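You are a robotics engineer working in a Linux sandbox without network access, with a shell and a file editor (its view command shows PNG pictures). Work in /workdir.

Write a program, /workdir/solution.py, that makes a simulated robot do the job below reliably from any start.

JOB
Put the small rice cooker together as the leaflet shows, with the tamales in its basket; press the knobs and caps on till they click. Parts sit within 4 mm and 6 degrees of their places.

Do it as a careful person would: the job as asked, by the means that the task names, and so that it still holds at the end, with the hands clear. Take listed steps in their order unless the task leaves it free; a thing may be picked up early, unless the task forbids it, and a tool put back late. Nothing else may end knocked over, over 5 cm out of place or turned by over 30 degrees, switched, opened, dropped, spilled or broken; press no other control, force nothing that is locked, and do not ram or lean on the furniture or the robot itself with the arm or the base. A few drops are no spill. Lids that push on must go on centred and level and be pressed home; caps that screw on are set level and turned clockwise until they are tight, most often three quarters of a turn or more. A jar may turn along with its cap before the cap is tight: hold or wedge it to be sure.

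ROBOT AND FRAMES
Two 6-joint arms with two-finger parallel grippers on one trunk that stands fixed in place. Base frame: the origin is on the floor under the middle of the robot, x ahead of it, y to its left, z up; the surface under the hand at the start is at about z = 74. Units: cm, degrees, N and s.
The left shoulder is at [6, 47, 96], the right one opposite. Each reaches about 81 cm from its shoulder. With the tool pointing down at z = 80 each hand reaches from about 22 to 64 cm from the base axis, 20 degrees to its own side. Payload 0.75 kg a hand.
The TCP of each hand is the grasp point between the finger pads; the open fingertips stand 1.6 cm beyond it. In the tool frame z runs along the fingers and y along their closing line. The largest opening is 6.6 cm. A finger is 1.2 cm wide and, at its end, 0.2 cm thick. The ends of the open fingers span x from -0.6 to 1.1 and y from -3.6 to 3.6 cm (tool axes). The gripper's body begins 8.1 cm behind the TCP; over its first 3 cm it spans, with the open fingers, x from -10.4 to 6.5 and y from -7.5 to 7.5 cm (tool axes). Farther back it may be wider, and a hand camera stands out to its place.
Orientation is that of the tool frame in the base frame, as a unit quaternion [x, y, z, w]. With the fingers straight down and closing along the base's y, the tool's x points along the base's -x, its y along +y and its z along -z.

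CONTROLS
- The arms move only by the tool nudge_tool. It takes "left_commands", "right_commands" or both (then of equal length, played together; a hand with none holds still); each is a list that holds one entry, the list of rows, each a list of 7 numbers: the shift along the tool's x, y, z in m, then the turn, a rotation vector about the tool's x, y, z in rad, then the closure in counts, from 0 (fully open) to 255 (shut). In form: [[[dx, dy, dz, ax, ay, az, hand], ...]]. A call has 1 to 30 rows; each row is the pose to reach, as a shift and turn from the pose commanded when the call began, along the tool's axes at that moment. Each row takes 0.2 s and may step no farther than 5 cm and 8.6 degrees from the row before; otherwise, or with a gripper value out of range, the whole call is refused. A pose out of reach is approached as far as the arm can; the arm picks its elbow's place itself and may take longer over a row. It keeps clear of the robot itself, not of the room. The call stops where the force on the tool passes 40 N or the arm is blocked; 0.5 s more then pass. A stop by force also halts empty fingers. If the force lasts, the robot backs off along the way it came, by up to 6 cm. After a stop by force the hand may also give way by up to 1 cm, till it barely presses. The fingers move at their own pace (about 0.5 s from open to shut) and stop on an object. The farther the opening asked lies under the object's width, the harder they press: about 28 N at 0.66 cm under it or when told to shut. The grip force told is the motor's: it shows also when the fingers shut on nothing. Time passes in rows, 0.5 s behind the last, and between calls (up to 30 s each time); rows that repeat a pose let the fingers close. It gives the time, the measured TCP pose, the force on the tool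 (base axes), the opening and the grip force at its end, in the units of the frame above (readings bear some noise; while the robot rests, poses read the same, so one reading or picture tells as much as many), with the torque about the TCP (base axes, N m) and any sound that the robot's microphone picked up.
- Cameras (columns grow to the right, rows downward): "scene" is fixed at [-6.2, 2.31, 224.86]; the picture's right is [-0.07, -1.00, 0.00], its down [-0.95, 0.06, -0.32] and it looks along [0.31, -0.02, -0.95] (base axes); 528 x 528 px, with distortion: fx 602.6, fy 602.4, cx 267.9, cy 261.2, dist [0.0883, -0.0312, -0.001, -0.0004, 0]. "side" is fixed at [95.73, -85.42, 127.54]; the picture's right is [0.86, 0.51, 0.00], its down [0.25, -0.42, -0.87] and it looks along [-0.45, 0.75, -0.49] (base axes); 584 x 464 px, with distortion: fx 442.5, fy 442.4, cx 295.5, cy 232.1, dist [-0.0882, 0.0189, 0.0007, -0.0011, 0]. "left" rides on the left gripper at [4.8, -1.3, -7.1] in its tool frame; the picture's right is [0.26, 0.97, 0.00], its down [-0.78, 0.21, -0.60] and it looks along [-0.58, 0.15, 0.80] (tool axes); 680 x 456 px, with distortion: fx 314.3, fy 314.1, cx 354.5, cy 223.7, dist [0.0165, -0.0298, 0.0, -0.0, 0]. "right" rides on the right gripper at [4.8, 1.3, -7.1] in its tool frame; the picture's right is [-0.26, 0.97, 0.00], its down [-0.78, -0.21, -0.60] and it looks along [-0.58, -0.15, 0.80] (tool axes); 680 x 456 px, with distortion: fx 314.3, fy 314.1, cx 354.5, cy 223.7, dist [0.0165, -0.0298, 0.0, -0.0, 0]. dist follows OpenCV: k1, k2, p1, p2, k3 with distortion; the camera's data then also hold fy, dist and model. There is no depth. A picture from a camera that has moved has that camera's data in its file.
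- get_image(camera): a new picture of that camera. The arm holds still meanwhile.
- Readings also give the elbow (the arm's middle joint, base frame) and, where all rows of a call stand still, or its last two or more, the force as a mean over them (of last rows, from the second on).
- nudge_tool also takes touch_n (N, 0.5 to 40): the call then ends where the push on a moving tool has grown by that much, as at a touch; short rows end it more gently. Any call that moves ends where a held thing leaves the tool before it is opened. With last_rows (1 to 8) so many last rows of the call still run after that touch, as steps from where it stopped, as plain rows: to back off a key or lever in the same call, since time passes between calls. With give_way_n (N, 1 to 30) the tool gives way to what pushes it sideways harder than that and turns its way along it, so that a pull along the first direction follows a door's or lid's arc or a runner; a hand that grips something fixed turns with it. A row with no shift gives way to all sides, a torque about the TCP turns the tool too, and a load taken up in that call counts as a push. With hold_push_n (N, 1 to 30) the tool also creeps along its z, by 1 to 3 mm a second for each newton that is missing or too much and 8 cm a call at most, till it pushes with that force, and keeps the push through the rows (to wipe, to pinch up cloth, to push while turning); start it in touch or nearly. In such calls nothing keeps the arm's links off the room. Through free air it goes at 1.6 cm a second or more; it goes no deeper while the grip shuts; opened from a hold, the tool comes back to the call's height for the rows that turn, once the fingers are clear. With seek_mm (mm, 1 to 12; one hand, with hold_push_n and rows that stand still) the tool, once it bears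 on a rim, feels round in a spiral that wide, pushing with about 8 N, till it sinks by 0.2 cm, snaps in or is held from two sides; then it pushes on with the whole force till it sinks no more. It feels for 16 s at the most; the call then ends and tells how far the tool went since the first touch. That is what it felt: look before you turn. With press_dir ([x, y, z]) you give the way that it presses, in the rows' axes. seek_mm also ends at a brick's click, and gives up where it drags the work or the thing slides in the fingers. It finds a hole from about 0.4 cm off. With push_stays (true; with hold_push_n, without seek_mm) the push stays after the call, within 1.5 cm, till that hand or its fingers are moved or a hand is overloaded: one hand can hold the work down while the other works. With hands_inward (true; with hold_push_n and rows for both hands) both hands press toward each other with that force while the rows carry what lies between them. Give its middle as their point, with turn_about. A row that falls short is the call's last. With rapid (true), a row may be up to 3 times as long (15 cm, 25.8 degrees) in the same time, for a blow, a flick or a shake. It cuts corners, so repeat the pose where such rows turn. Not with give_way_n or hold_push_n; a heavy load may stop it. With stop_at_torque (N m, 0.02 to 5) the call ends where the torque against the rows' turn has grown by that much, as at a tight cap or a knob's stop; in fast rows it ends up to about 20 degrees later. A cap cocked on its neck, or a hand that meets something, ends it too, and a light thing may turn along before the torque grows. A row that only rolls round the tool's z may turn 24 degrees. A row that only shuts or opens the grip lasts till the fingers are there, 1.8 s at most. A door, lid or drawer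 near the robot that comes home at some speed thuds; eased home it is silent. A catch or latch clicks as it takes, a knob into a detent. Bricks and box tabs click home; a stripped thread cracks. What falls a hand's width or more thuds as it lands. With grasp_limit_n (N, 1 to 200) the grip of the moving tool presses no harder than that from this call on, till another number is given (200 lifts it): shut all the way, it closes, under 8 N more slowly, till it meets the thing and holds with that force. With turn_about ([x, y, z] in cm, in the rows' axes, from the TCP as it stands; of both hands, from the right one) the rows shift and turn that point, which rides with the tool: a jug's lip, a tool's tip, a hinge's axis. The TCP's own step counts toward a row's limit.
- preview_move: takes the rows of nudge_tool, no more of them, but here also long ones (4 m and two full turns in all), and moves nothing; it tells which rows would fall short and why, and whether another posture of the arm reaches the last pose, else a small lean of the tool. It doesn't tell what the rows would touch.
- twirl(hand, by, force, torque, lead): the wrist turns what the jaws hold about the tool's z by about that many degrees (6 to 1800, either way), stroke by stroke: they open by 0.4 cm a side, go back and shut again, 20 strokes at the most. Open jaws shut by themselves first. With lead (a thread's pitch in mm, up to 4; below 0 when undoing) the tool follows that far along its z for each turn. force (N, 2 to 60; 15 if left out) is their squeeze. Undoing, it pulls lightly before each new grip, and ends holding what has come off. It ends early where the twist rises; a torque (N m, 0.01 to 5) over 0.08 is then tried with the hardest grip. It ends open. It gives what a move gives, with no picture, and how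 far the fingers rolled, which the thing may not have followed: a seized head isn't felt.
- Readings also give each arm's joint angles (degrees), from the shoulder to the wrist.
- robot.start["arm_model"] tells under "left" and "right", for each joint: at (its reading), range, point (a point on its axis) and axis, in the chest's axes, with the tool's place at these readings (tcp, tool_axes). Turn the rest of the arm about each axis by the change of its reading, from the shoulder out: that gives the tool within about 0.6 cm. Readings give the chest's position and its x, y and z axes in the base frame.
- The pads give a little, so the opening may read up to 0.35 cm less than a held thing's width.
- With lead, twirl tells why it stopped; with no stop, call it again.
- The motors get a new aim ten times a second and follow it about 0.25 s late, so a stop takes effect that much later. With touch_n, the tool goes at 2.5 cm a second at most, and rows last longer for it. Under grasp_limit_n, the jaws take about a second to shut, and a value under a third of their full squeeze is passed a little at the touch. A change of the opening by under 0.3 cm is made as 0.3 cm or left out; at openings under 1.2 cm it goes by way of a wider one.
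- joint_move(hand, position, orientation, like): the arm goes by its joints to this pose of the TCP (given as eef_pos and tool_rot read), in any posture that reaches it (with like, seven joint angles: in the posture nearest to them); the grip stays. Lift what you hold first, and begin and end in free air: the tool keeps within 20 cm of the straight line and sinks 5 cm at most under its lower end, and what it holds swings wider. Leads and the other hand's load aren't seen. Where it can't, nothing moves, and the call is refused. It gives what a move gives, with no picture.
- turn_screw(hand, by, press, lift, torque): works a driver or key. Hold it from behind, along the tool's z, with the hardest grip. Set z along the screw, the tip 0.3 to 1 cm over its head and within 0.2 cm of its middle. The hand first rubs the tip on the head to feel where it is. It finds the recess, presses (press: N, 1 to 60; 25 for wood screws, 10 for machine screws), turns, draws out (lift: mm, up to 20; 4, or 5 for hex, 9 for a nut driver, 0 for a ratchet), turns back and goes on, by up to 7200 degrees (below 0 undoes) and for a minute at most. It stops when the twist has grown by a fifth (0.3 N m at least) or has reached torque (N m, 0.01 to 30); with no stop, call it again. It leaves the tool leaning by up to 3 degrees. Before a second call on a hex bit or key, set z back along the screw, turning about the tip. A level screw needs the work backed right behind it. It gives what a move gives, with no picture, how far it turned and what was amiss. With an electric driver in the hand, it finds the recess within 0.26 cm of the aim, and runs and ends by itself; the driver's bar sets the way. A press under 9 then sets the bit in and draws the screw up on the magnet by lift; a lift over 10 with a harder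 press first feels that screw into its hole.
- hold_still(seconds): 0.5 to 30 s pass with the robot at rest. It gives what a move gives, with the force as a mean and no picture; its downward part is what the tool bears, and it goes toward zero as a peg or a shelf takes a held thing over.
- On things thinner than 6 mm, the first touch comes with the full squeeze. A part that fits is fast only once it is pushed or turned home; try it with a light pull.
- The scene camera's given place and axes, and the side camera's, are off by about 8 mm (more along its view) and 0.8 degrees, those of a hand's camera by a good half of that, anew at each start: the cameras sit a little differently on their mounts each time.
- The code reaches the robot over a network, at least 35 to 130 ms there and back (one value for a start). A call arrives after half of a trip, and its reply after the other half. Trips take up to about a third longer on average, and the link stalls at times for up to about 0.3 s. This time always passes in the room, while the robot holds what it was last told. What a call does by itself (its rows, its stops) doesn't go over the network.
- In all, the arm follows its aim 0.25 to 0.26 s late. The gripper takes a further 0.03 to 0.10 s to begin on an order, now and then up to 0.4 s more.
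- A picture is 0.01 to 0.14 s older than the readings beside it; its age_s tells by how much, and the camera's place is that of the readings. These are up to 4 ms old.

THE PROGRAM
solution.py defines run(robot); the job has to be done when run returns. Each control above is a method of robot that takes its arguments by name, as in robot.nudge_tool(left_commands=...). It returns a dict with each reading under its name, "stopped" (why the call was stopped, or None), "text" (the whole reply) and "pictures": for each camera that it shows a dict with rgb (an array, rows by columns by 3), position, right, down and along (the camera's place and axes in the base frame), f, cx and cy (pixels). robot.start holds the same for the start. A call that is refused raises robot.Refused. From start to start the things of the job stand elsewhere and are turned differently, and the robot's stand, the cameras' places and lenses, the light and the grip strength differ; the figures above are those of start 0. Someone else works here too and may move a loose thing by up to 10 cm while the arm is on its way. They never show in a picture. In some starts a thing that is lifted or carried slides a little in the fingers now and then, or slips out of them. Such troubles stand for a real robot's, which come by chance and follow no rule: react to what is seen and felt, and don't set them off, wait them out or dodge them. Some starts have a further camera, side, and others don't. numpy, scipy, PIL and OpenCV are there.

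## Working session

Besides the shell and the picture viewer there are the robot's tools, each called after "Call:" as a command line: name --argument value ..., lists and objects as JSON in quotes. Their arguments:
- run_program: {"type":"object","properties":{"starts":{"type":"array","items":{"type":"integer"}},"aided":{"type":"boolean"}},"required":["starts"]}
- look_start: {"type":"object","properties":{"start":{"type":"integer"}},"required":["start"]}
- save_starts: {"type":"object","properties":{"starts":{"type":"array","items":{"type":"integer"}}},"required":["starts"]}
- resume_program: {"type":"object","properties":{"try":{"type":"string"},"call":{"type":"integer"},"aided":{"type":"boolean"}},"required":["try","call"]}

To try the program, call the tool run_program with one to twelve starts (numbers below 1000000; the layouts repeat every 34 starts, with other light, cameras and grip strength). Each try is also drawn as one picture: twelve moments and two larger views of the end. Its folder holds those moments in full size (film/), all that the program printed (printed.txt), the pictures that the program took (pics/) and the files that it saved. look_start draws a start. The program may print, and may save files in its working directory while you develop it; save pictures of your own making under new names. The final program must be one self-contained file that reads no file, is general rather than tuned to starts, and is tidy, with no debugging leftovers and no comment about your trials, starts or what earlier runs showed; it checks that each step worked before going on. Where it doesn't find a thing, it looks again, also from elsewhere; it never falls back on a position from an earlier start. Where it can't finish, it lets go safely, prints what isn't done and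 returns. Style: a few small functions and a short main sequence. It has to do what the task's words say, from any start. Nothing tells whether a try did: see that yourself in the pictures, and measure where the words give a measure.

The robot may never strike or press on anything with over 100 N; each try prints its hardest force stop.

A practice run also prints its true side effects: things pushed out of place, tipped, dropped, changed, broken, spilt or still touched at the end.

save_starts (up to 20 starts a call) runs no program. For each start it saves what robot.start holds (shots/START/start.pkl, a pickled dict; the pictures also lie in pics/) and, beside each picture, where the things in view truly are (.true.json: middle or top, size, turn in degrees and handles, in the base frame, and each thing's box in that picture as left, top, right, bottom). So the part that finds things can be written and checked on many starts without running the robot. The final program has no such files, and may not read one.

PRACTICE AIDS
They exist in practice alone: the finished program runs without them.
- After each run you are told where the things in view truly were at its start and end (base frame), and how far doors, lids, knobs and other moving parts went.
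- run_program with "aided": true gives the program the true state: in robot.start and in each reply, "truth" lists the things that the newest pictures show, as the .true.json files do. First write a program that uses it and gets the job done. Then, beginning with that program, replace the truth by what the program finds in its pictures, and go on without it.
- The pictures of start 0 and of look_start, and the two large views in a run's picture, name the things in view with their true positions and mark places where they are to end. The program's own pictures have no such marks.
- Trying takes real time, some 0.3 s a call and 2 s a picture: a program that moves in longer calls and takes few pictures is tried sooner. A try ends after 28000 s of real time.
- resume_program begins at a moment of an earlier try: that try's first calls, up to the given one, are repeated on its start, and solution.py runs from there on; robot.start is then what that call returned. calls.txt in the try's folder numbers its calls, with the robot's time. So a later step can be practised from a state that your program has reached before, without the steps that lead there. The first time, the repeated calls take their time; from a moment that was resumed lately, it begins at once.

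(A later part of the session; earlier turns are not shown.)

```bash
cd /workdir; cat src/d_belief.py src/e_arm.py
```

```text
# ---------------------------------------------------------------- what is where, and how surely

class Node:
    """A pose relative to a parent node, or to the base frame."""

    def __init__(self, local, parent=None):
        self.local, self.parent = local, parent

    @property
    def pose(self):
        return self.parent.pose @ self.local if self.parent else self.local

    def rides_on(self, node):
        return self is node or bool(self.parent and self.parent.rides_on(node))

    def motions(self):
        """The twists, in the parent's axes, that go with the node's six unknowns."""
        return np.eye(6)

    def correct(self, step):
        self.local = twisted(self.local, step)


class Thing(Node):
    def __init__(self, name, local, parent=None, shape=None):
        super().__init__(local, parent)
        self.name, self.shape, self.clicked = name, shape or SHAPES[name], False


class Belief:
    """A Kalman filter over nodes, fed by fitting outlines to the edges in pictures."""

    def __init__(self):
        self.slots, self.cov = {}, np.zeros((0, 0))

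    def doubt(self, node, deviations, keep=0.0):
        """Makes the node as uncertain as told; `keep` is the share of the old error that stays."""
        if node not in self.slots:
            self.slots[node] = slice(len(self.cov), len(self.cov) + 6)
            self.cov = np.pad(self.cov, (0, 6))
        slot = self.slots[node]
        self.cov[slot] *= keep
        self.cov[:, slot] *= keep
        self.cov[slot, slot] += np.diag(np.square(deviations))
        return node

    def save(self):
        return self.cov.copy(), [(node, dict(vars(node))) for node in self.slots]

    def restore(self, saved):
        self.cov = saved[0].copy()
        for node, state in saved[1]:
            vars(node).update(state)

    def correct(self, step):
        for node, slot in self.slots.items():
            node.correct(step[slot])

    def jacobian(self, node):
        """How the node twists about the base frame's origin for each unknown."""
        result = np.zeros((6, len(self.cov)))
        while node:
            if node in self.slots:
                own = np.kron(np.eye(2), node.parent.pose[:3, :3] if node.parent else np.eye(3)) @ node.motions()
                own[:3] += np.cross(node.pose[:3, 3], own[3:].T).T
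                result[:, self.slots[node]] = own
            node = node.parent
        return result

    def pixel_jacobian(self, view, thing, points, normals):
        """How far the thing's points move along the pixel normals for each unknown."""
        pixels = view.project(points)
        slope = np.stack([np.sum((view.project(points + 0.01 * d) - pixels) * normals, 1) for d in np.eye(3)], 1) / 0.01
        return np.hstack([slope, np.cross(points, slope)]) @ (self.jacobian(thing) - self.jacobian(view.camera))

    def update(self, jacobian, residual, deviations):
        spreads = jacobian @ self.cov @ jacobian.T + np.diag(np.square(deviations))
        gain = np.linalg.solve(spreads, jacobian @ self.cov).T
        self.correct(gain @ residual)
        self.cov = self.cov - gain @ spreads @ gain.T

    def follow(self, views):
        for view in views:
            if view.camera in self.slots:
                view.pose = view.camera.pose

    def lock(self, view, thing, others):
        """Looks for the thing as widely as it is uncertain, and moves the belief there."""
        self.follow([view])
        points, pixels, normals, weight = view.outline(thing, others)
        if len(points) > 15:
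            jacobian = self.pixel_jacobian(view, thing, np.tile(points.mean(0), (2, 1)), np.eye(2))
            reach = min(3 * np.linalg.eigvalsh(jacobian @ self.cov @ jacobian.T).max() ** 0.5, 110)
            if reach > 6:
                self.update(jacobian, view.best_shift(pixels, normals, weight, reach), [1 + 0.04 * reach] * 2)
                self.follow([view])

    def fit(self, views, things, others, reaches=(6, 3, 2)):
        """Lays the things' outlines on the edges that lie within reach (pixels) of them."""
        prior = information = np.linalg.inv(self.cov)
        moved = np.zeros(len(prior))
        for reach in reaches:
            self.follow(views)
            rows = []
            for view, thing in itertools.product(views, things):
                points, pixels, normals, weight = view.outline(thing, others)
                if len(points) > 3:
                    rows.append((self.pixel_jacobian(view, thing, points, normals), weight / (1 + weight.sum() / 100),
                                 *view.peaks(pixels, normals, reach)))
            if not rows:
                break
            jacobian, weight, offsets, strength = (np.concatenate(column) for column in zip(*rows))
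            step = np.zeros(len(prior))
            for width in reach * np.array([0.5, 0.45, 0.4, 0.35, 0.3, 0.27]):
                likely = strength * np.exp(-0.5 * ((offsets - (jacobian @ step)[:, None]) / width) ** 2)
                total = likely.sum(1) + 1e-9
                trust = weight * total / (total + 0.15) / (2 * width ** 2 + 2)
                information = (jacobian.T * trust) @ jacobian + prior
                pull = jacobian.T @ (trust * (likely * offsets).sum(1) / total) - prior @ moved
                step = np.linalg.solve(information, pull)
            self.correct(step)
            moved += step
        self.cov = np.linalg.inv(information)
        self.follow(views)
# ---------------------------------------------------------------- arms

UPPER_ARM, FOREARM, HAND = 30.59, 30.0, 20.0
JOINT_AXES = (EZ, EY, EY, EZ, EY, EZ)
JOINT_RANGE = np.array([[-170, -85, 12, -171, 12, -171], [170, 81, 162, 171, 124, 171]])
STIFFNESS = np.array([160, 240, 300, 55, 110, 50])  # N m per rad
WIDEST = 6.59
PAD = np.array([0.35, 0, 1.0])


def links(q):
    """The frames of the six joints and of the tool, relative to the shoulder, for stacks of joint angles."""
    frames = [np.eye(4)]
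    for i, (axis, length) in enumerate(zip(JOINT_AXES, (0, 0, UPPER_ARM, FOREARM, 0, 0))):
        frames.append(frames[-1] @ frame(length * EZ, turn(axis, q[..., i])))
    return frames[1:] + [frames[-1] @ frame(HAND * EZ)]


def joint_angles(tool):
    """The elbow-up joint angles for stacks of tool poses relative to the shoulder; NaN beyond reach."""
    wrist = tool[..., :3, 3] - HAND * tool[..., :3, 2]
    span = np.linalg.norm(wrist, axis=-1)
    span = np.where((span < UPPER_ARM + FOREARM) & (span > 5), span, np.nan)
    lift = np.degrees(np.arccos((UPPER_ARM ** 2 + span ** 2 - FOREARM ** 2) / (2 * UPPER_ARM * span)))
    elbow = np.degrees(np.arccos((span ** 2 - UPPER_ARM ** 2 - FOREARM ** 2) / (2 * UPPER_ARM * FOREARM)))
    waist, shoulder = heading(wrist), angle(wrist, EZ) - lift
    hand = turn(EY, -shoulder - elbow) @ turn(EZ, -waist) @ tool[..., :3, :3]
    return np.stack([waist, shoulder, elbow, heading(hand[..., 2]), angle(hand[..., 2], EZ),
                     heading(hand[..., 2, :] * [-1, 1, 1])], -1)


def pointing(azimuth, tilt, roll=0.0):
    """A tool rotation whose fingers lean from straight down toward the azimuth, the camera beneath them."""
    return turn(EZ, azimuth) @ turn(EY, np.subtract(180, tilt)) @ turn(EZ, roll)


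def lead(q, drift):
    """How far the command has to lead each joint against its sag, and its friction in the way it drifts."""
    out = UPPER_ARM * np.sin(np.radians(q[1])) + FOREARM * np.sin(np.radians(q[1] + q[2]))
    sag = np.array([0, 0.044 * out - 0.7, 0.45, 0, 0.3, 0])
    friction = np.array([0.14, 0.023 * out, 0.35, 0.25, 0.25, 0.2])
    return friction * drift - sag


def hand_balls(opening, side):
    """Rows of x, y, z and radius that cover the hand in the tool frame, with some room round its bulky parts."""
    balls = [(5.5, -1.45 * side, -7.8, 1.75), (4.3, -side, -10.2, 2)] + [(0, 0, z, 3.8) for z in (-12.5, -15, -18)]
    balls += [(x, y, -9, 1.8) for x in (-0.7, 0.7) for y in np.linspace(-6.4, 6.4, 7)]
    balls += [(x, y, z, 2.2) for x in (-9, -6.5) for y in (-1, 1) for z in (-11, -13)]
    for finger in (1, -1):
        balls += [(x, finger * (opening / 2 + 1.5), z, 1.25) for x in (-1.4, 1.4) for z in (-4.6, -6.6)]
        for up in (0.1, 0.7, 1.5, 2.4, 3.5, 4.8):
            radius = 0.1 + 0.167 * up
            balls += [(x, finger * (opening / 2 + 0.1 + 0.263 * up), 1.64 - up, radius + 0.04 * up)
                      for x in (radius - 0.12 - 0.355 * up, 0.88 + 0.204 * up - radius)]
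    return np.array(balls)


class Joints(Node):
    """The way from shoulder to tool; its unknowns are the offsets of the joints' readings."""

    def __init__(self, parent):
        self.parent, self.read, self.offsets = parent, np.zeros(6), np.zeros(6)

    @property
    def local(self):
        return links(self.read + self.offsets)[-1]

    def motions(self):
        *joints, tool = links(self.read + self.offsets)
        axes = [joint[:3, :3] @ axis for joint, axis in zip(joints, JOINT_AXES)]
        return np.array([np.r_[np.cross(a, tool[:3, 3] - joint[:3, 3]), a] for joint, a in zip(joints, axes)]).T

    def correct(self, step):
        self.offsets = self.offsets + np.degrees(step)


class Arm:
    """One arm with its hand and camera. Poses are true ones; joint angles are as the motors read them."""

    def __init__(self, robot, belief, name):
        self.robot, self.belief, self.name, self.side = robot, belief, name, 1 if name == "left" else -1
        self.shoulder = frame(np.add(robot.start["chest position"], (6, 47 * self.side, 0)))
        self.base = belief.doubt(Node(self.shoulder), spread(0.9, (0.25, 0.25, 0.01)))
        self.joints = belief.doubt(Joints(self.base), np.radians([1.2, 1.2, 1.5, 3, 3, 3]))
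        self.tool = belief.doubt(Node(np.eye(4), self.joints), spread(0.1, 0.25))
        self.pinch = belief.doubt(Node(frame(PAD), self.tool), spread(0.1, 1))
        self.drift, self.bias, self.grip, self.reply = np.zeros(6), np.zeros(6), 0, robot.start
        self.held, self.grasp, self.clicked = None, None, False
        self.joints.read = joint_angles(inv(self.shoulder) @ self.read_pose())
        mount = inv(self.read_pose()) @ camera_pose(robot.start["pictures"][name])
        self.camera = belief.doubt(Node(mount, self.tool), spread(0.5, 0.3))

    def reading(self, what):
        return self.reply[f"{self.name}_{what}"]

    def read_pose(self):
        return frame(self.reading("eef_pos"), Rotation.from_quat(self.reading("tool_rot")).as_matrix())

    @property
    def q(self):
        return self.joints.read

    def stand(self, q):
        """Takes note of new joint angles; the small error that the arm's model leaves fades as it moves."""
        keep = np.exp(-np.abs(q - self.q) @ [1, 1, 1, 0.4, 0.4, 0.3] / 60)
        self.joints.read = q
        self.tool.local = twisted(np.eye(4), keep * twist_between(np.eye(4), self.tool.local))
        self.belief.doubt(self.tool, spread(0.1, 0.25) * np.sqrt(1.01 - keep ** 2), keep)

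    def solve(self, poses):
        return joint_angles(inv(self.base.pose) @ poses @ inv(self.tool.local)) - self.joints.offsets

    def pose_at(self, q):
        return self.base.pose @ links(q + self.joints.offsets)[-1] @ self.tool.local

    def balls(self, q, opening):
        """Centres and radii of balls that cover the arm, for stacks of joint angles."""
        frames, hand = links(q + self.joints.offsets), hand_balls(opening, self.side)
        shoulder, elbow, wrist, tool = (self.base.pose @ frames[i] for i in (1, 2, 4, 6))
        steps = np.linspace(0, 1, 8)[:, None]
        limbs = [a[..., None, :3, 3] * (1 - steps) + b[..., None, :3, 3] * steps for a, b in ((shoulder, elbow), (elbow, wrist))]
        return np.concatenate([apply(tool @ self.tool.local, hand[:, :3]), *limbs], -2), np.r_[hand[:, 3], [6] * 8, [4.5] * 8]

    def send(self, poses, **options):
        """One call through command poses that are given relative to the present command."""
        rows = [[*(pose[:3, 3] / 100), *Rotation.from_matrix(pose[:3, :3]).as_rotvec(), self.grip] for pose in poses]
        self.reply = self.robot.nudge_tool(**{f"{self.name}_commands": [np.array(rows, float).tolist()]}, **options)
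        self.clicked |= any(sound in str(self.reply.get("heard")) for sound in ("snap", "click"))
        if self.reply.get("heard"):  # DBG
            note("heard", self.reply["heard"])  # DBG
        q = joint_angles(inv(self.shoulder) @ self.read_pose())
        if not np.isnan(q).any():
            self.stand(q)
        if self.reply["stopped"]:
            self.drift, self.bias = np.zeros(6), np.zeros(6)
            raise Trouble(f"the {self.name} arm was stopped: {self.reply['stopped']}")

    def command(self, commands, pace):
        """Moves the command through these joint angles, the first being the present ones."""
        poses = links(evenly(np.array(commands), pace))[-1]
        for first in range(0, len(poses) - 1, 29):
            part = inv(poses[first]) @ poses[first + 1:first + 30]
            self.send([*part, part[-1]])

    def go(self, path, pace=1.0):
        """Goes through the joint angles of the path, leading each joint by its friction."""
        commands = [self.q + lead(self.q, self.drift)]
        for before, q in zip([self.q, *path], path):
            self.drift = np.clip(self.drift + (q - before) / 0.04, -1, 1)
            commands += [before + lead(before, self.drift), q + lead(q, self.drift)]
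        self.command(commands, pace)

    def push(self, force):
        """Bends the soft joints so that the pads press straight down with this force on what bears them."""
        motions = self.joints.motions()
        lever = motions[:3] + np.cross(motions[3:].T, self.joints.local[:3, :3] @ PAD).T
        before, self.bias = self.bias, np.degrees(-force * lever[2] / 100 / STIFFNESS)
        self.command([self.q + before, self.q + self.bias], 0.35)

    def line(self, goal):
        """The joint angles along a straight way to a pose."""
        start = self.tool.pose
        twist = twist_between(start, goal)
        count = int(np.linalg.norm(twist * [1, 1, 1, 15, 15, 15])) + 1
        path = self.solve(np.array([twisted(start, twist * (i + 1) / count) for i in range(count)]))
        if not np.all((path > JOINT_RANGE[0] - 4) & (path < JOINT_RANGE[1] + 3)):
            raise Trouble(f"the {self.name} arm cannot reach there")
        return path

    def move(self, goal, pace=0.35):
        self.go(self.line(goal), pace)

    def lag(self, goal):
        """From where the pads would be at the goal to where they are."""
        return apply(self.tool.pose, PAD) - apply(goal, PAD)

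    def set_fingers(self, opening, **options):
        self.grip = float(np.clip(255 * (1 - opening / WIDEST), 0, 255))
        for _ in range(3):
            with contextlib.suppress(Trouble):
                return self.send([np.eye(4)] * 2, **options)

    @property
    def opening(self):
        return self.reading("opening")


def evenly(path, pace):
    """Joint angles along the path, a row apart, with a soft start and end."""
    path = np.concatenate([np.linspace(a, b, 6, endpoint=False) for a, b in zip(path, path[1:])] + [path[-1:]])
    poses = links(path)[-1]
    shift = np.linalg.norm(np.diff(poses[:, :3, 3], axis=0), axis=1)
    swing = Rotation.from_matrix((inv(poses[:-1]) @ poses[1:])[:, :3, :3]).magnitude()
    way = np.r_[0, np.cumsum(np.maximum(shift / 4.0, np.degrees(swing) / 7.5) / pace + 1e-9)]
    speed = np.convolve(np.ones(int(way[-1]) + 1), np.ones(1 if way[-1] < 1 else 3))
    marks = np.r_[0, np.cumsum(speed)] / speed.sum() * way[-1]
    return np.stack([np.interp(marks, way, joint) for joint in path.T], 1)
```

```bash
cd /workdir; cat src/f_find.py src/g_plan.py
```

```text
# ---------------------------------------------------------------- finding things

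# mean and deviation of lightness, redness and blueness (see View.colours)
WHITE = (0.40, -0.17, 0.23), (0.22, 0.10, 0.10)
GREY = (0.17, -0.16, 0.26), (0.20, 0.09, 0.10)
BLACK = (-1.15, -0.13, 0.28), (0.40, 0.15, 0.20)
GREEN = (-0.45, -0.60, -0.32), (0.45, 0.18, 0.18)
BLUE = (-0.20, -0.50, 0.62), (0.45, 0.17, 0.20)
RED = (-0.60, 0.85, 0.00), (0.45, 0.35, 0.25)
ORANGE = (-0.30, 0.45, -0.55), (0.40, 0.20, 0.25)
MAIZE = (0.12, -0.04, -0.17), (0.22, 0.07, 0.08)

# Half length and half width from above, height, and the least turn after which it looks the same (0: round).
Kind = namedtuple("Kind", "colour length width height period")
KINDS = {
    "body": Kind(WHITE, 9.2, 9.2, 11.5, 360), "basket": Kind(GREEN, 8.3, 8.3, 5.0, 180),
    "pot": Kind(BLACK, 7.5, 7.5, 9.4, 0), "outer lid": Kind(WHITE, 8.9, 8.9, 2.4, 360),
    "inner lid": Kind(GREY, 8.4, 8.4, 1.0, 0), "drip cup": Kind(BLUE, 2.3, 2.3, 4.8, 0),
    "vent cap": Kind(GREEN, 1.45, 1.45, 1.7, 0), "button cap": Kind(ORANGE, 1.05, 1.05, 1.6, 0),
    "float valve": Kind(RED, 0.8, 0.8, 2.7, 0), "paddle holder": Kind(BLACK, 2.0, 2.0, 6.1, 0),
    "lid knob": Kind(BLACK, 1.9, 1.9, 2.2, 0), "paddle": Kind(WHITE, 0.9, 0.9, 17.0, 180),
    "timer knob": Kind(GREY, 1.35, 1.35, 1.8, 0), "tamale": Kind(MAIZE, 3.9, 1.3, 2.2, 180),
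    "leaflet": Kind(WHITE, 21, 21, 30, 360),
    "paddle socket": Kind(BLACK, 0.9, 0.9, 3.45, 0), "valve socket": Kind(BLACK, 0.5, 0.5, 1.0, 0),
}
BIG = ("body", "basket", "pot", "outer lid", "inner lid")
TOP_HEAVY = ("paddle", "float valve")
FIXTURES = ("leaflet", "paddle socket", "valve socket")
WHOLE_TABLE = (22, -68), (84, 68)

# A way to rest on the table: the pose over the middle of its footprint, that footprint at some heights,
# the turns that have to be tried, and how likely it is.
Stance = namedtuple("Stance", "pose length width heights yaws odds")


def stances(name):
    kind = KINDS[name]
    if name == "leaflet":
        return [Stance(frame(rotation=turn(EY, 28.6)), 0, 0, [10], np.arange(-10, 11, 5), 1.0)]
    heights = np.arange(kind.height - 0.2, 1.5, -3.5) if name.startswith("paddle") else [kind.height - 0.2]
    yaws = np.arange(0, kind.period + 1e-3, 4 if name in BIG else 12)
    standing = Stance(np.eye(4), kind.length, kind.width, heights, yaws, 1.0)
    on_side = frame((-kind.height / 2, 0, kind.width), turn(EY, 90) @ turn(EZ, 90))
    lying = Stance(on_side, kind.height / 2, kind.width, [1.5 * kind.width], np.arange(0, 360, 15), 0.9)
    return [standing] if name in (*BIG, *FIXTURES, "tamale") else [standing, lying]


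def oblong(stance):
    return stance.length > stance.width + 1


def colour_maps(views, masks, colour, grid, heights):
    """For each place of the grid: how much the views see the colour at these heights, and how much they see."""
    sums = 0.0
    for view, mask in zip(views, masks):
        misfit = np.square((view.colours - np.float32(colour[0])) / np.float32(colour[1])).sum(2)
        layers = np.float32(np.dstack([mask * np.exp(-0.5 * misfit), mask]))
        sharpness = np.minimum(view.focal[0] / np.linalg.norm(grid - view.pose[:3, 3], axis=2) / 8, 1) ** 2
        for height in heights:
            pixels = view.project(grid + height * EZ)
            sums += sample(layers, pixels) * (sharpness * view.shows(pixels) / len(heights) / len(views))[..., None]
    return np.float32(sums)


def contrast(maps, stance, yaw, cell, wall):
    """How much more of the colour lies on the footprint than just round it, wherever it is laid."""
    reach = int((max(stance.length, stance.width) + 1.5) / cell)
    x, y = (np.dstack(np.mgrid[-reach:reach + 1, -reach:reach + 1][::-1] * cell) @ turn(EZ, yaw)[:2, :2]).transpose(2, 0, 1)
    outside = np.hypot((np.abs(x) - abs(stance.length - stance.width)).clip(0), y) - stance.width
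    inner, outer = (cv2.filter2D(maps, -1, np.float32(zone / zone.sum()))
                    for zone in ((outside < 0) & (outside > -wall), (outside > 0.3) & (outside < 1.4)))
    return inner[..., 0] / (inner[..., 1] + 0.02) - 0.8 * outer[..., 0] / (outer[..., 1] + 0.005)


def coloured_places(name, stance, views, masks, area):
    """The places whose colours look most like the thing."""
    cell = 0.6 if name in BIG else 0.35
    grid = table_grid(cell, *area)
    maps = colour_maps(views, masks, KINDS[name].colour, grid, stance.heights)
    yaws = np.arange(0, 180, 10 if oblong(stance) else 180)
    scores = np.array([contrast(maps, stance, yaw, cell, 1.5 if name == "body" else 99) for yaw in yaws])
    best = scores.max(0)
    for _ in range(3 if name in BIG else 10):
        spot = np.unravel_index(best.argmax(), best.shape)
        if best[spot] > max(0.03, 0.25 * scores.max()):
            for reverse in (0, 180) if oblong(stance) and stance.odds < 1 else (0,):
                yield upright(grid[spot], yaws[scores[:, spot[0], spot[1]].argmax()] + reverse)
        best[np.linalg.norm(grid - grid[spot], axis=2) < max(3, stance.length)] = 0


class Guess:
    """A thing put on trial at some place, with the views that show that place best."""

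    def __init__(self, name, stance, place, views, others):
        self.stance, self.anchor, self.large = stance, Node(place), name in BIG or name == "leaflet"
        self.thing, middle = Thing(name, stance.pose, self.anchor), place[:3, 3] + EZ * stance.heights[0] / 2
        self.views = sorted((view for view in views if view.shows(view.project(middle))),
                            key=lambda view: np.linalg.norm(view.pose[:3, 3] - middle) / view.focal[0])[:5]
        self.others = [other for other in others if np.linalg.norm(other.pose[:3, 3] - middle) < 25]
        self.score = self.slide(3.5 if self.large else 2.1, 21)

    def slide(self, reach, count):
        """Moves along the table to where the edges fit best, and tells how much speaks for that place."""
        steps = np.linspace(-reach, reach, count)
        slides = np.dstack([*np.meshgrid(steps, steps), np.zeros((count, count))]).reshape(-1, 3)
        score = np.zeros(len(slides))
        for view in self.views:
            points, pixels, normals, weight = (column[::2] for column in view.outline(self.thing, self.others))
            if len(points):
                slopes = np.stack([view.project(points + d) - pixels for d in np.eye(3)], 1)
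                coarse = self.large and np.abs(slopes[0]).max() > 5
                score += weight @ (view.edginess(pixels[:, None] + slides @ slopes, normals, coarse)[0] - 0.2)
        score = cv2.GaussianBlur(score.reshape(count, count), (0, 0), 0.7)
        self.anchor.local = shifted(self.anchor.local, slides[score.argmax()])
        return score.max()

    def settle(self, reaches):
        belief = Belief()
        belief.doubt(self.anchor, spread((0.6, 0.6, 0.2), looseness(self.thing.name) / (1 if len(self.views) > 1 else 3)))
        belief.fit(self.views, [self.thing], self.others, reaches)

    def refine(self):
        self.settle((7, 4) if self.large else (4,))
        place, turns = self.anchor.local, []
        for yaw in [0] if oblong(self.stance) or self.thing.name == "leaflet" else self.stance.yaws:
            self.anchor.local = place @ upright((0, 0, 0), yaw)
            turns.append((self.slide(0, 1) if self.large else self.slide(1, 11), self.anchor.local))
        self.anchor.local = max(turns, key=lambda option: option[0])[1]
        self.settle((5, 3, 2))
        middle = apply(self.thing.pose, [[0, 0, min(KINDS[self.thing.name].height / 2, 3)]])
        apart = all(other.shape.distance(apply(inv(other.pose), middle))[0] > 0 for other in self.others)
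        self.score = apart * self.stance.odds * agreement(self.views, self.thing, self.others)
        return self


def agreement(views, thing, others):
    """The share of the thing's outline that lies on edges, over the views; little outline counts for less."""
    shares, amounts = np.array([view.support(thing, others) for view in views] + [(0, 8)]).T
    return shares @ amounts / amounts.sum()


def looseness(name):
    """How far a thing may tilt (degrees) where it lies on the edge of a mat, and how far it may be turned."""
    return np.array([1, 1, 0]) * min(6, 9 / KINDS[name].length) + [0, 0, 10]


def find(name, views, others, area=WHOLE_TABLE, everywhere=False):
    """The best guess for a thing that is none of the others, and its score. Goes by colour, or tries everywhere."""
    masks = [view.without([apply(other.pose, hull) for other in others for hull in other.shape.hulls()], 2)
             for view in views]
    best, score = None, 0.0
    for stance in stances(name):
        if everywhere:
            spots = table_grid(7 if name in BIG or name == "leaflet" else 4, *area).reshape(-1, 3)
            places = [upright(spot, yaw) for spot in spots for yaw in (stance.yaws if name == "leaflet" else [0])]
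        else:
            places = coloured_places(name, stance, views, masks, area)
        guesses = sorted((Guess(name, stance, place, views, others) for place in places), key=lambda guess: -guess.score)
        for guess in guesses[:4]:
            if guess.views and score < 0.52 and guess.refine().score > score:
                best, score = Thing(name, guess.thing.pose), guess.score
        if score >= 0.52 or everywhere:
            break
    return best, score
# ---------------------------------------------------------------- planning

BACK_OFF = 5.0
ROUND = np.arange(0, 360, 10)

# Where the pads can take a part: points and their azimuths, the width there, and how much wider the fingers let go.
Hold = namedtuple("Hold", "points azimuths width room")
Move = namedtuple("Move", "cost arm grasp target final")


def round_hold(height, radius):
    return Hold(np.tile((0, 0, height), (len(ROUND), 1)), ROUND, 2 * radius, 1.6)


def wall_hold(height, radius, thickness):
    points = turn(EZ, ROUND) @ (radius, 0, height)
    return Hold(np.vstack([points, points]), np.r_[ROUND + 90, ROUND - 90], thickness, 2.2)


HOLDS = {
    "timer knob": round_hold(1.45, 1.35), "button cap": round_hold(1.38, 1.05), "vent cap": round_hold(1.4, 1.45),
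    "lid knob": round_hold(1.4, 1.9), "float valve": round_hold(2.35, 0.79), "drip cup": round_hold(4.35, 2.29),
    "paddle holder": round_hold(5.6, 1.99), "paddle": round_hold(8.0, 0.9), "inner lid": round_hold(2.6, 0.8),
    "outer lid": round_hold(3.55, 1.7), "pot": wall_hold(8.5, 7.4, 0.2), "basket": wall_hold(3.7, 8.245, 0.25),
    "body": wall_hold(9.8, 8.46, 1.48),
    "tamale": Hold(np.array([(x, 0, 1.4) for x in (0, -1, 1, -2, 2) * 2]), np.repeat([0, 180], 5), 2.7, 0.8),
}


def grasps(name):
    """All tool poses, in the part's frame, in which it can be held, and how little each is liked."""
    hold, tilts = HOLDS[name], np.arange(-175, 180, 5)[:, None]
    poses = frame(hold.points, pointing(hold.azimuths, tilts)) @ frame(-PAD)
    costs = np.square((tilts - 20) / 70) + (name == "tamale") * 0.05 * np.square(hold.points[:, 0])
    return poses.reshape(-1, 4, 4), costs.ravel()


def gaps(centres, radii, things, floor=TABLE + 0.4):
    """For stacks of balls: the least distance, up to 3 cm, from the things, the table, the wall and the platform."""
    points, shape = centres.reshape(-1, 3), centres.shape[:-1]
    (x, y, z), radii = points.T, np.broadcast_to(radii, shape).ravel()
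    least = np.minimum(np.min([z - floor, 62.5 - y, np.maximum(x - 19.3, z - 83.5)], 0) - radii, 3)
    for thing in things:
        corners, reach = apply(thing.pose, thing.shape.corners), radii[:, None] + 3
        near = np.all((points > corners.min(0) - reach) & (points < corners.max(0) + reach), 1)
        if near.any():
            least[near] = np.minimum(least[near], thing.shape.distance(apply(inv(thing.pose), points[near])) - radii[near])
    return least.reshape(shape).min(-1)


def strain(q):
    """How awkward joint angles are; infinite where they cannot be reached."""
    spare = np.minimum(q - JOINT_RANGE[0], JOINT_RANGE[1] - q)
    cost = np.sum(np.square((1 - spare / (10, 6, 30, 50, 15, 40)).clip(0)), -1)
    return np.where(np.all(spare > 0, -1), cost, np.inf)


def lowest(name, pose):
    return apply(pose, SHAPES[name].corners)[:, 2].min()


def grasp_costs(arm, name, pose, holds, rise, things):
    """For a part at a pose: the cost of each grasp, with room to lift the part and to back off."""
    tools = pose @ holds
    ways = [tools, shifted(tools, rise * EZ), tools @ frame(-2 * EZ), tools @ frame(-BACK_OFF * EZ)]
    cost, least = np.where(tools[:, 2, 2] < -0.2, 0.0, np.inf), np.full(len(tools), 3.0)
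    for way in ways:
        ok = np.isfinite(cost)
        cost[ok] = np.maximum(cost[ok], strain(arm.solve(way[ok])))
    floor = min(lowest(name, pose), TABLE + 0.4)
    for way, part in zip(ways, (pose, shifted(pose, rise * EZ), pose, pose)):
        ok = np.isfinite(cost) & (least > 0.1)
        if ok.any():
            centres, radii = arm.balls(arm.solve(way[ok]), HOLDS[name].width + HOLDS[name].room)
            radii -= 0.2 * (radii < 0.3)
            least[ok] = np.minimum(least[ok], gaps(centres, radii, [*things, Thing(name, part)], floor))
    return np.where(least > 0.1, cost + 2 * np.square((1 - least / 0.7).clip(0)), np.inf)


def best_move(arms, name, holds, first, targets, rise, things):
    """The cheapest way to one of the (pose, cost) targets, given each arm's cost for taking up each grasp."""
    best = Move(np.inf, None, None, None, True)
    for (target, extra), (arm, costs) in itertools.product(sorted(targets, key=lambda t: t[1]), zip(arms, first)):
        ok = np.flatnonzero(costs + extra < best.cost)
        if len(ok):
            total = costs[ok] + extra + grasp_costs(arm, name, target, holds[ok], rise, things)
            if total.min() < best.cost:
                best = Move(total.min(), arm, holds[ok[total.argmin()]], target, True)
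    return best


def plan(arms, part, lift, targets, rise, things, rests):
    """The next move for a part: straight to a target or, where that is awkward, to a rest on the table."""
    (holds, dislike), name = grasps(part.name), part.name
    first = [dislike + grasp_costs(arm, name, part.pose, holds, lift, things) for arm in arms]
    best = best_move(arms, name, holds, first, targets, rise, things)
    if best.cost < 3.0 + min(extra for _, extra in targets):
        return best
    last = [dislike + np.min([extra + grasp_costs(arm, name, target, holds, rise, things) for target, extra in targets], 0)
            for arm in arms]
    for count, rest in enumerate(rests):
        onward = best_move(arms, name, holds, last, [(rest, 2.0)], 2, things).cost
        if onward < best.cost:
            move = best_move(arms, name, holds, first, [(rest, onward)], 2, things)
            best = move._replace(final=False) if move.cost < best.cost else best
        if best.cost < 2.5 + np.min(first) + np.min(last) + 0.01 * count:
            break
    if best.arm is None:
        raise Trouble(f"no arm can take the {name} to its place")
    return best


def route(arm, goal, clearance):
    """Joint angles by which the arm gets to those of the goal clear of everything, or None."""
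    ends = np.array([arm.q, goal])
    poses, room = arm.pose_at(ends), clearance(ends)

    @functools.cache
    def margin(a, b):
        """The least clearance on a leg, leaving out where it is as tight as at the nearby end of the way."""
        q = np.linspace(a, b, int(np.abs(np.subtract(a, b)) @ [1, 1, 0.8, 0.3, 0.4, 0.2] / 1.2) + 2)
        away, free = np.linalg.norm(arm.pose_at(q)[:, None, :3, 3] - poses[:, :3, 3], axis=2), clearance(q)
        return np.where(free > (room - 0.2 + 0.15 * away).min(1), 3, free).min()

    stops = []
    for pose in poses:
        inward = unit((arm.shoulder[:3, 3] - pose[:3, 3]) * [1, 1, 0])
        q = arm.solve(shifted(pose, np.array([up * EZ + back * inward for up in (3, 7, 12, 18, 25) for back in (0, 5, 12)])))
        stops.append([()] + [(tuple(stop),) for stop in q[np.isfinite(strain(q))]])
    ways = [(tuple(arm.q), *a, *b, tuple(goal)) for a, b in itertools.product(*stops)]
    ways.sort(key=lambda way: np.linalg.norm(np.diff(way, axis=0), axis=1).sum() + 8 * len(way))
    for least, way in itertools.product((1.8, 1.0, 0.3), ways):
        if all(margin(*way[i:][:2]) > least for i in (0, -2, len(way) // 2 - 1)):
            return np.array(way[1:])
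```

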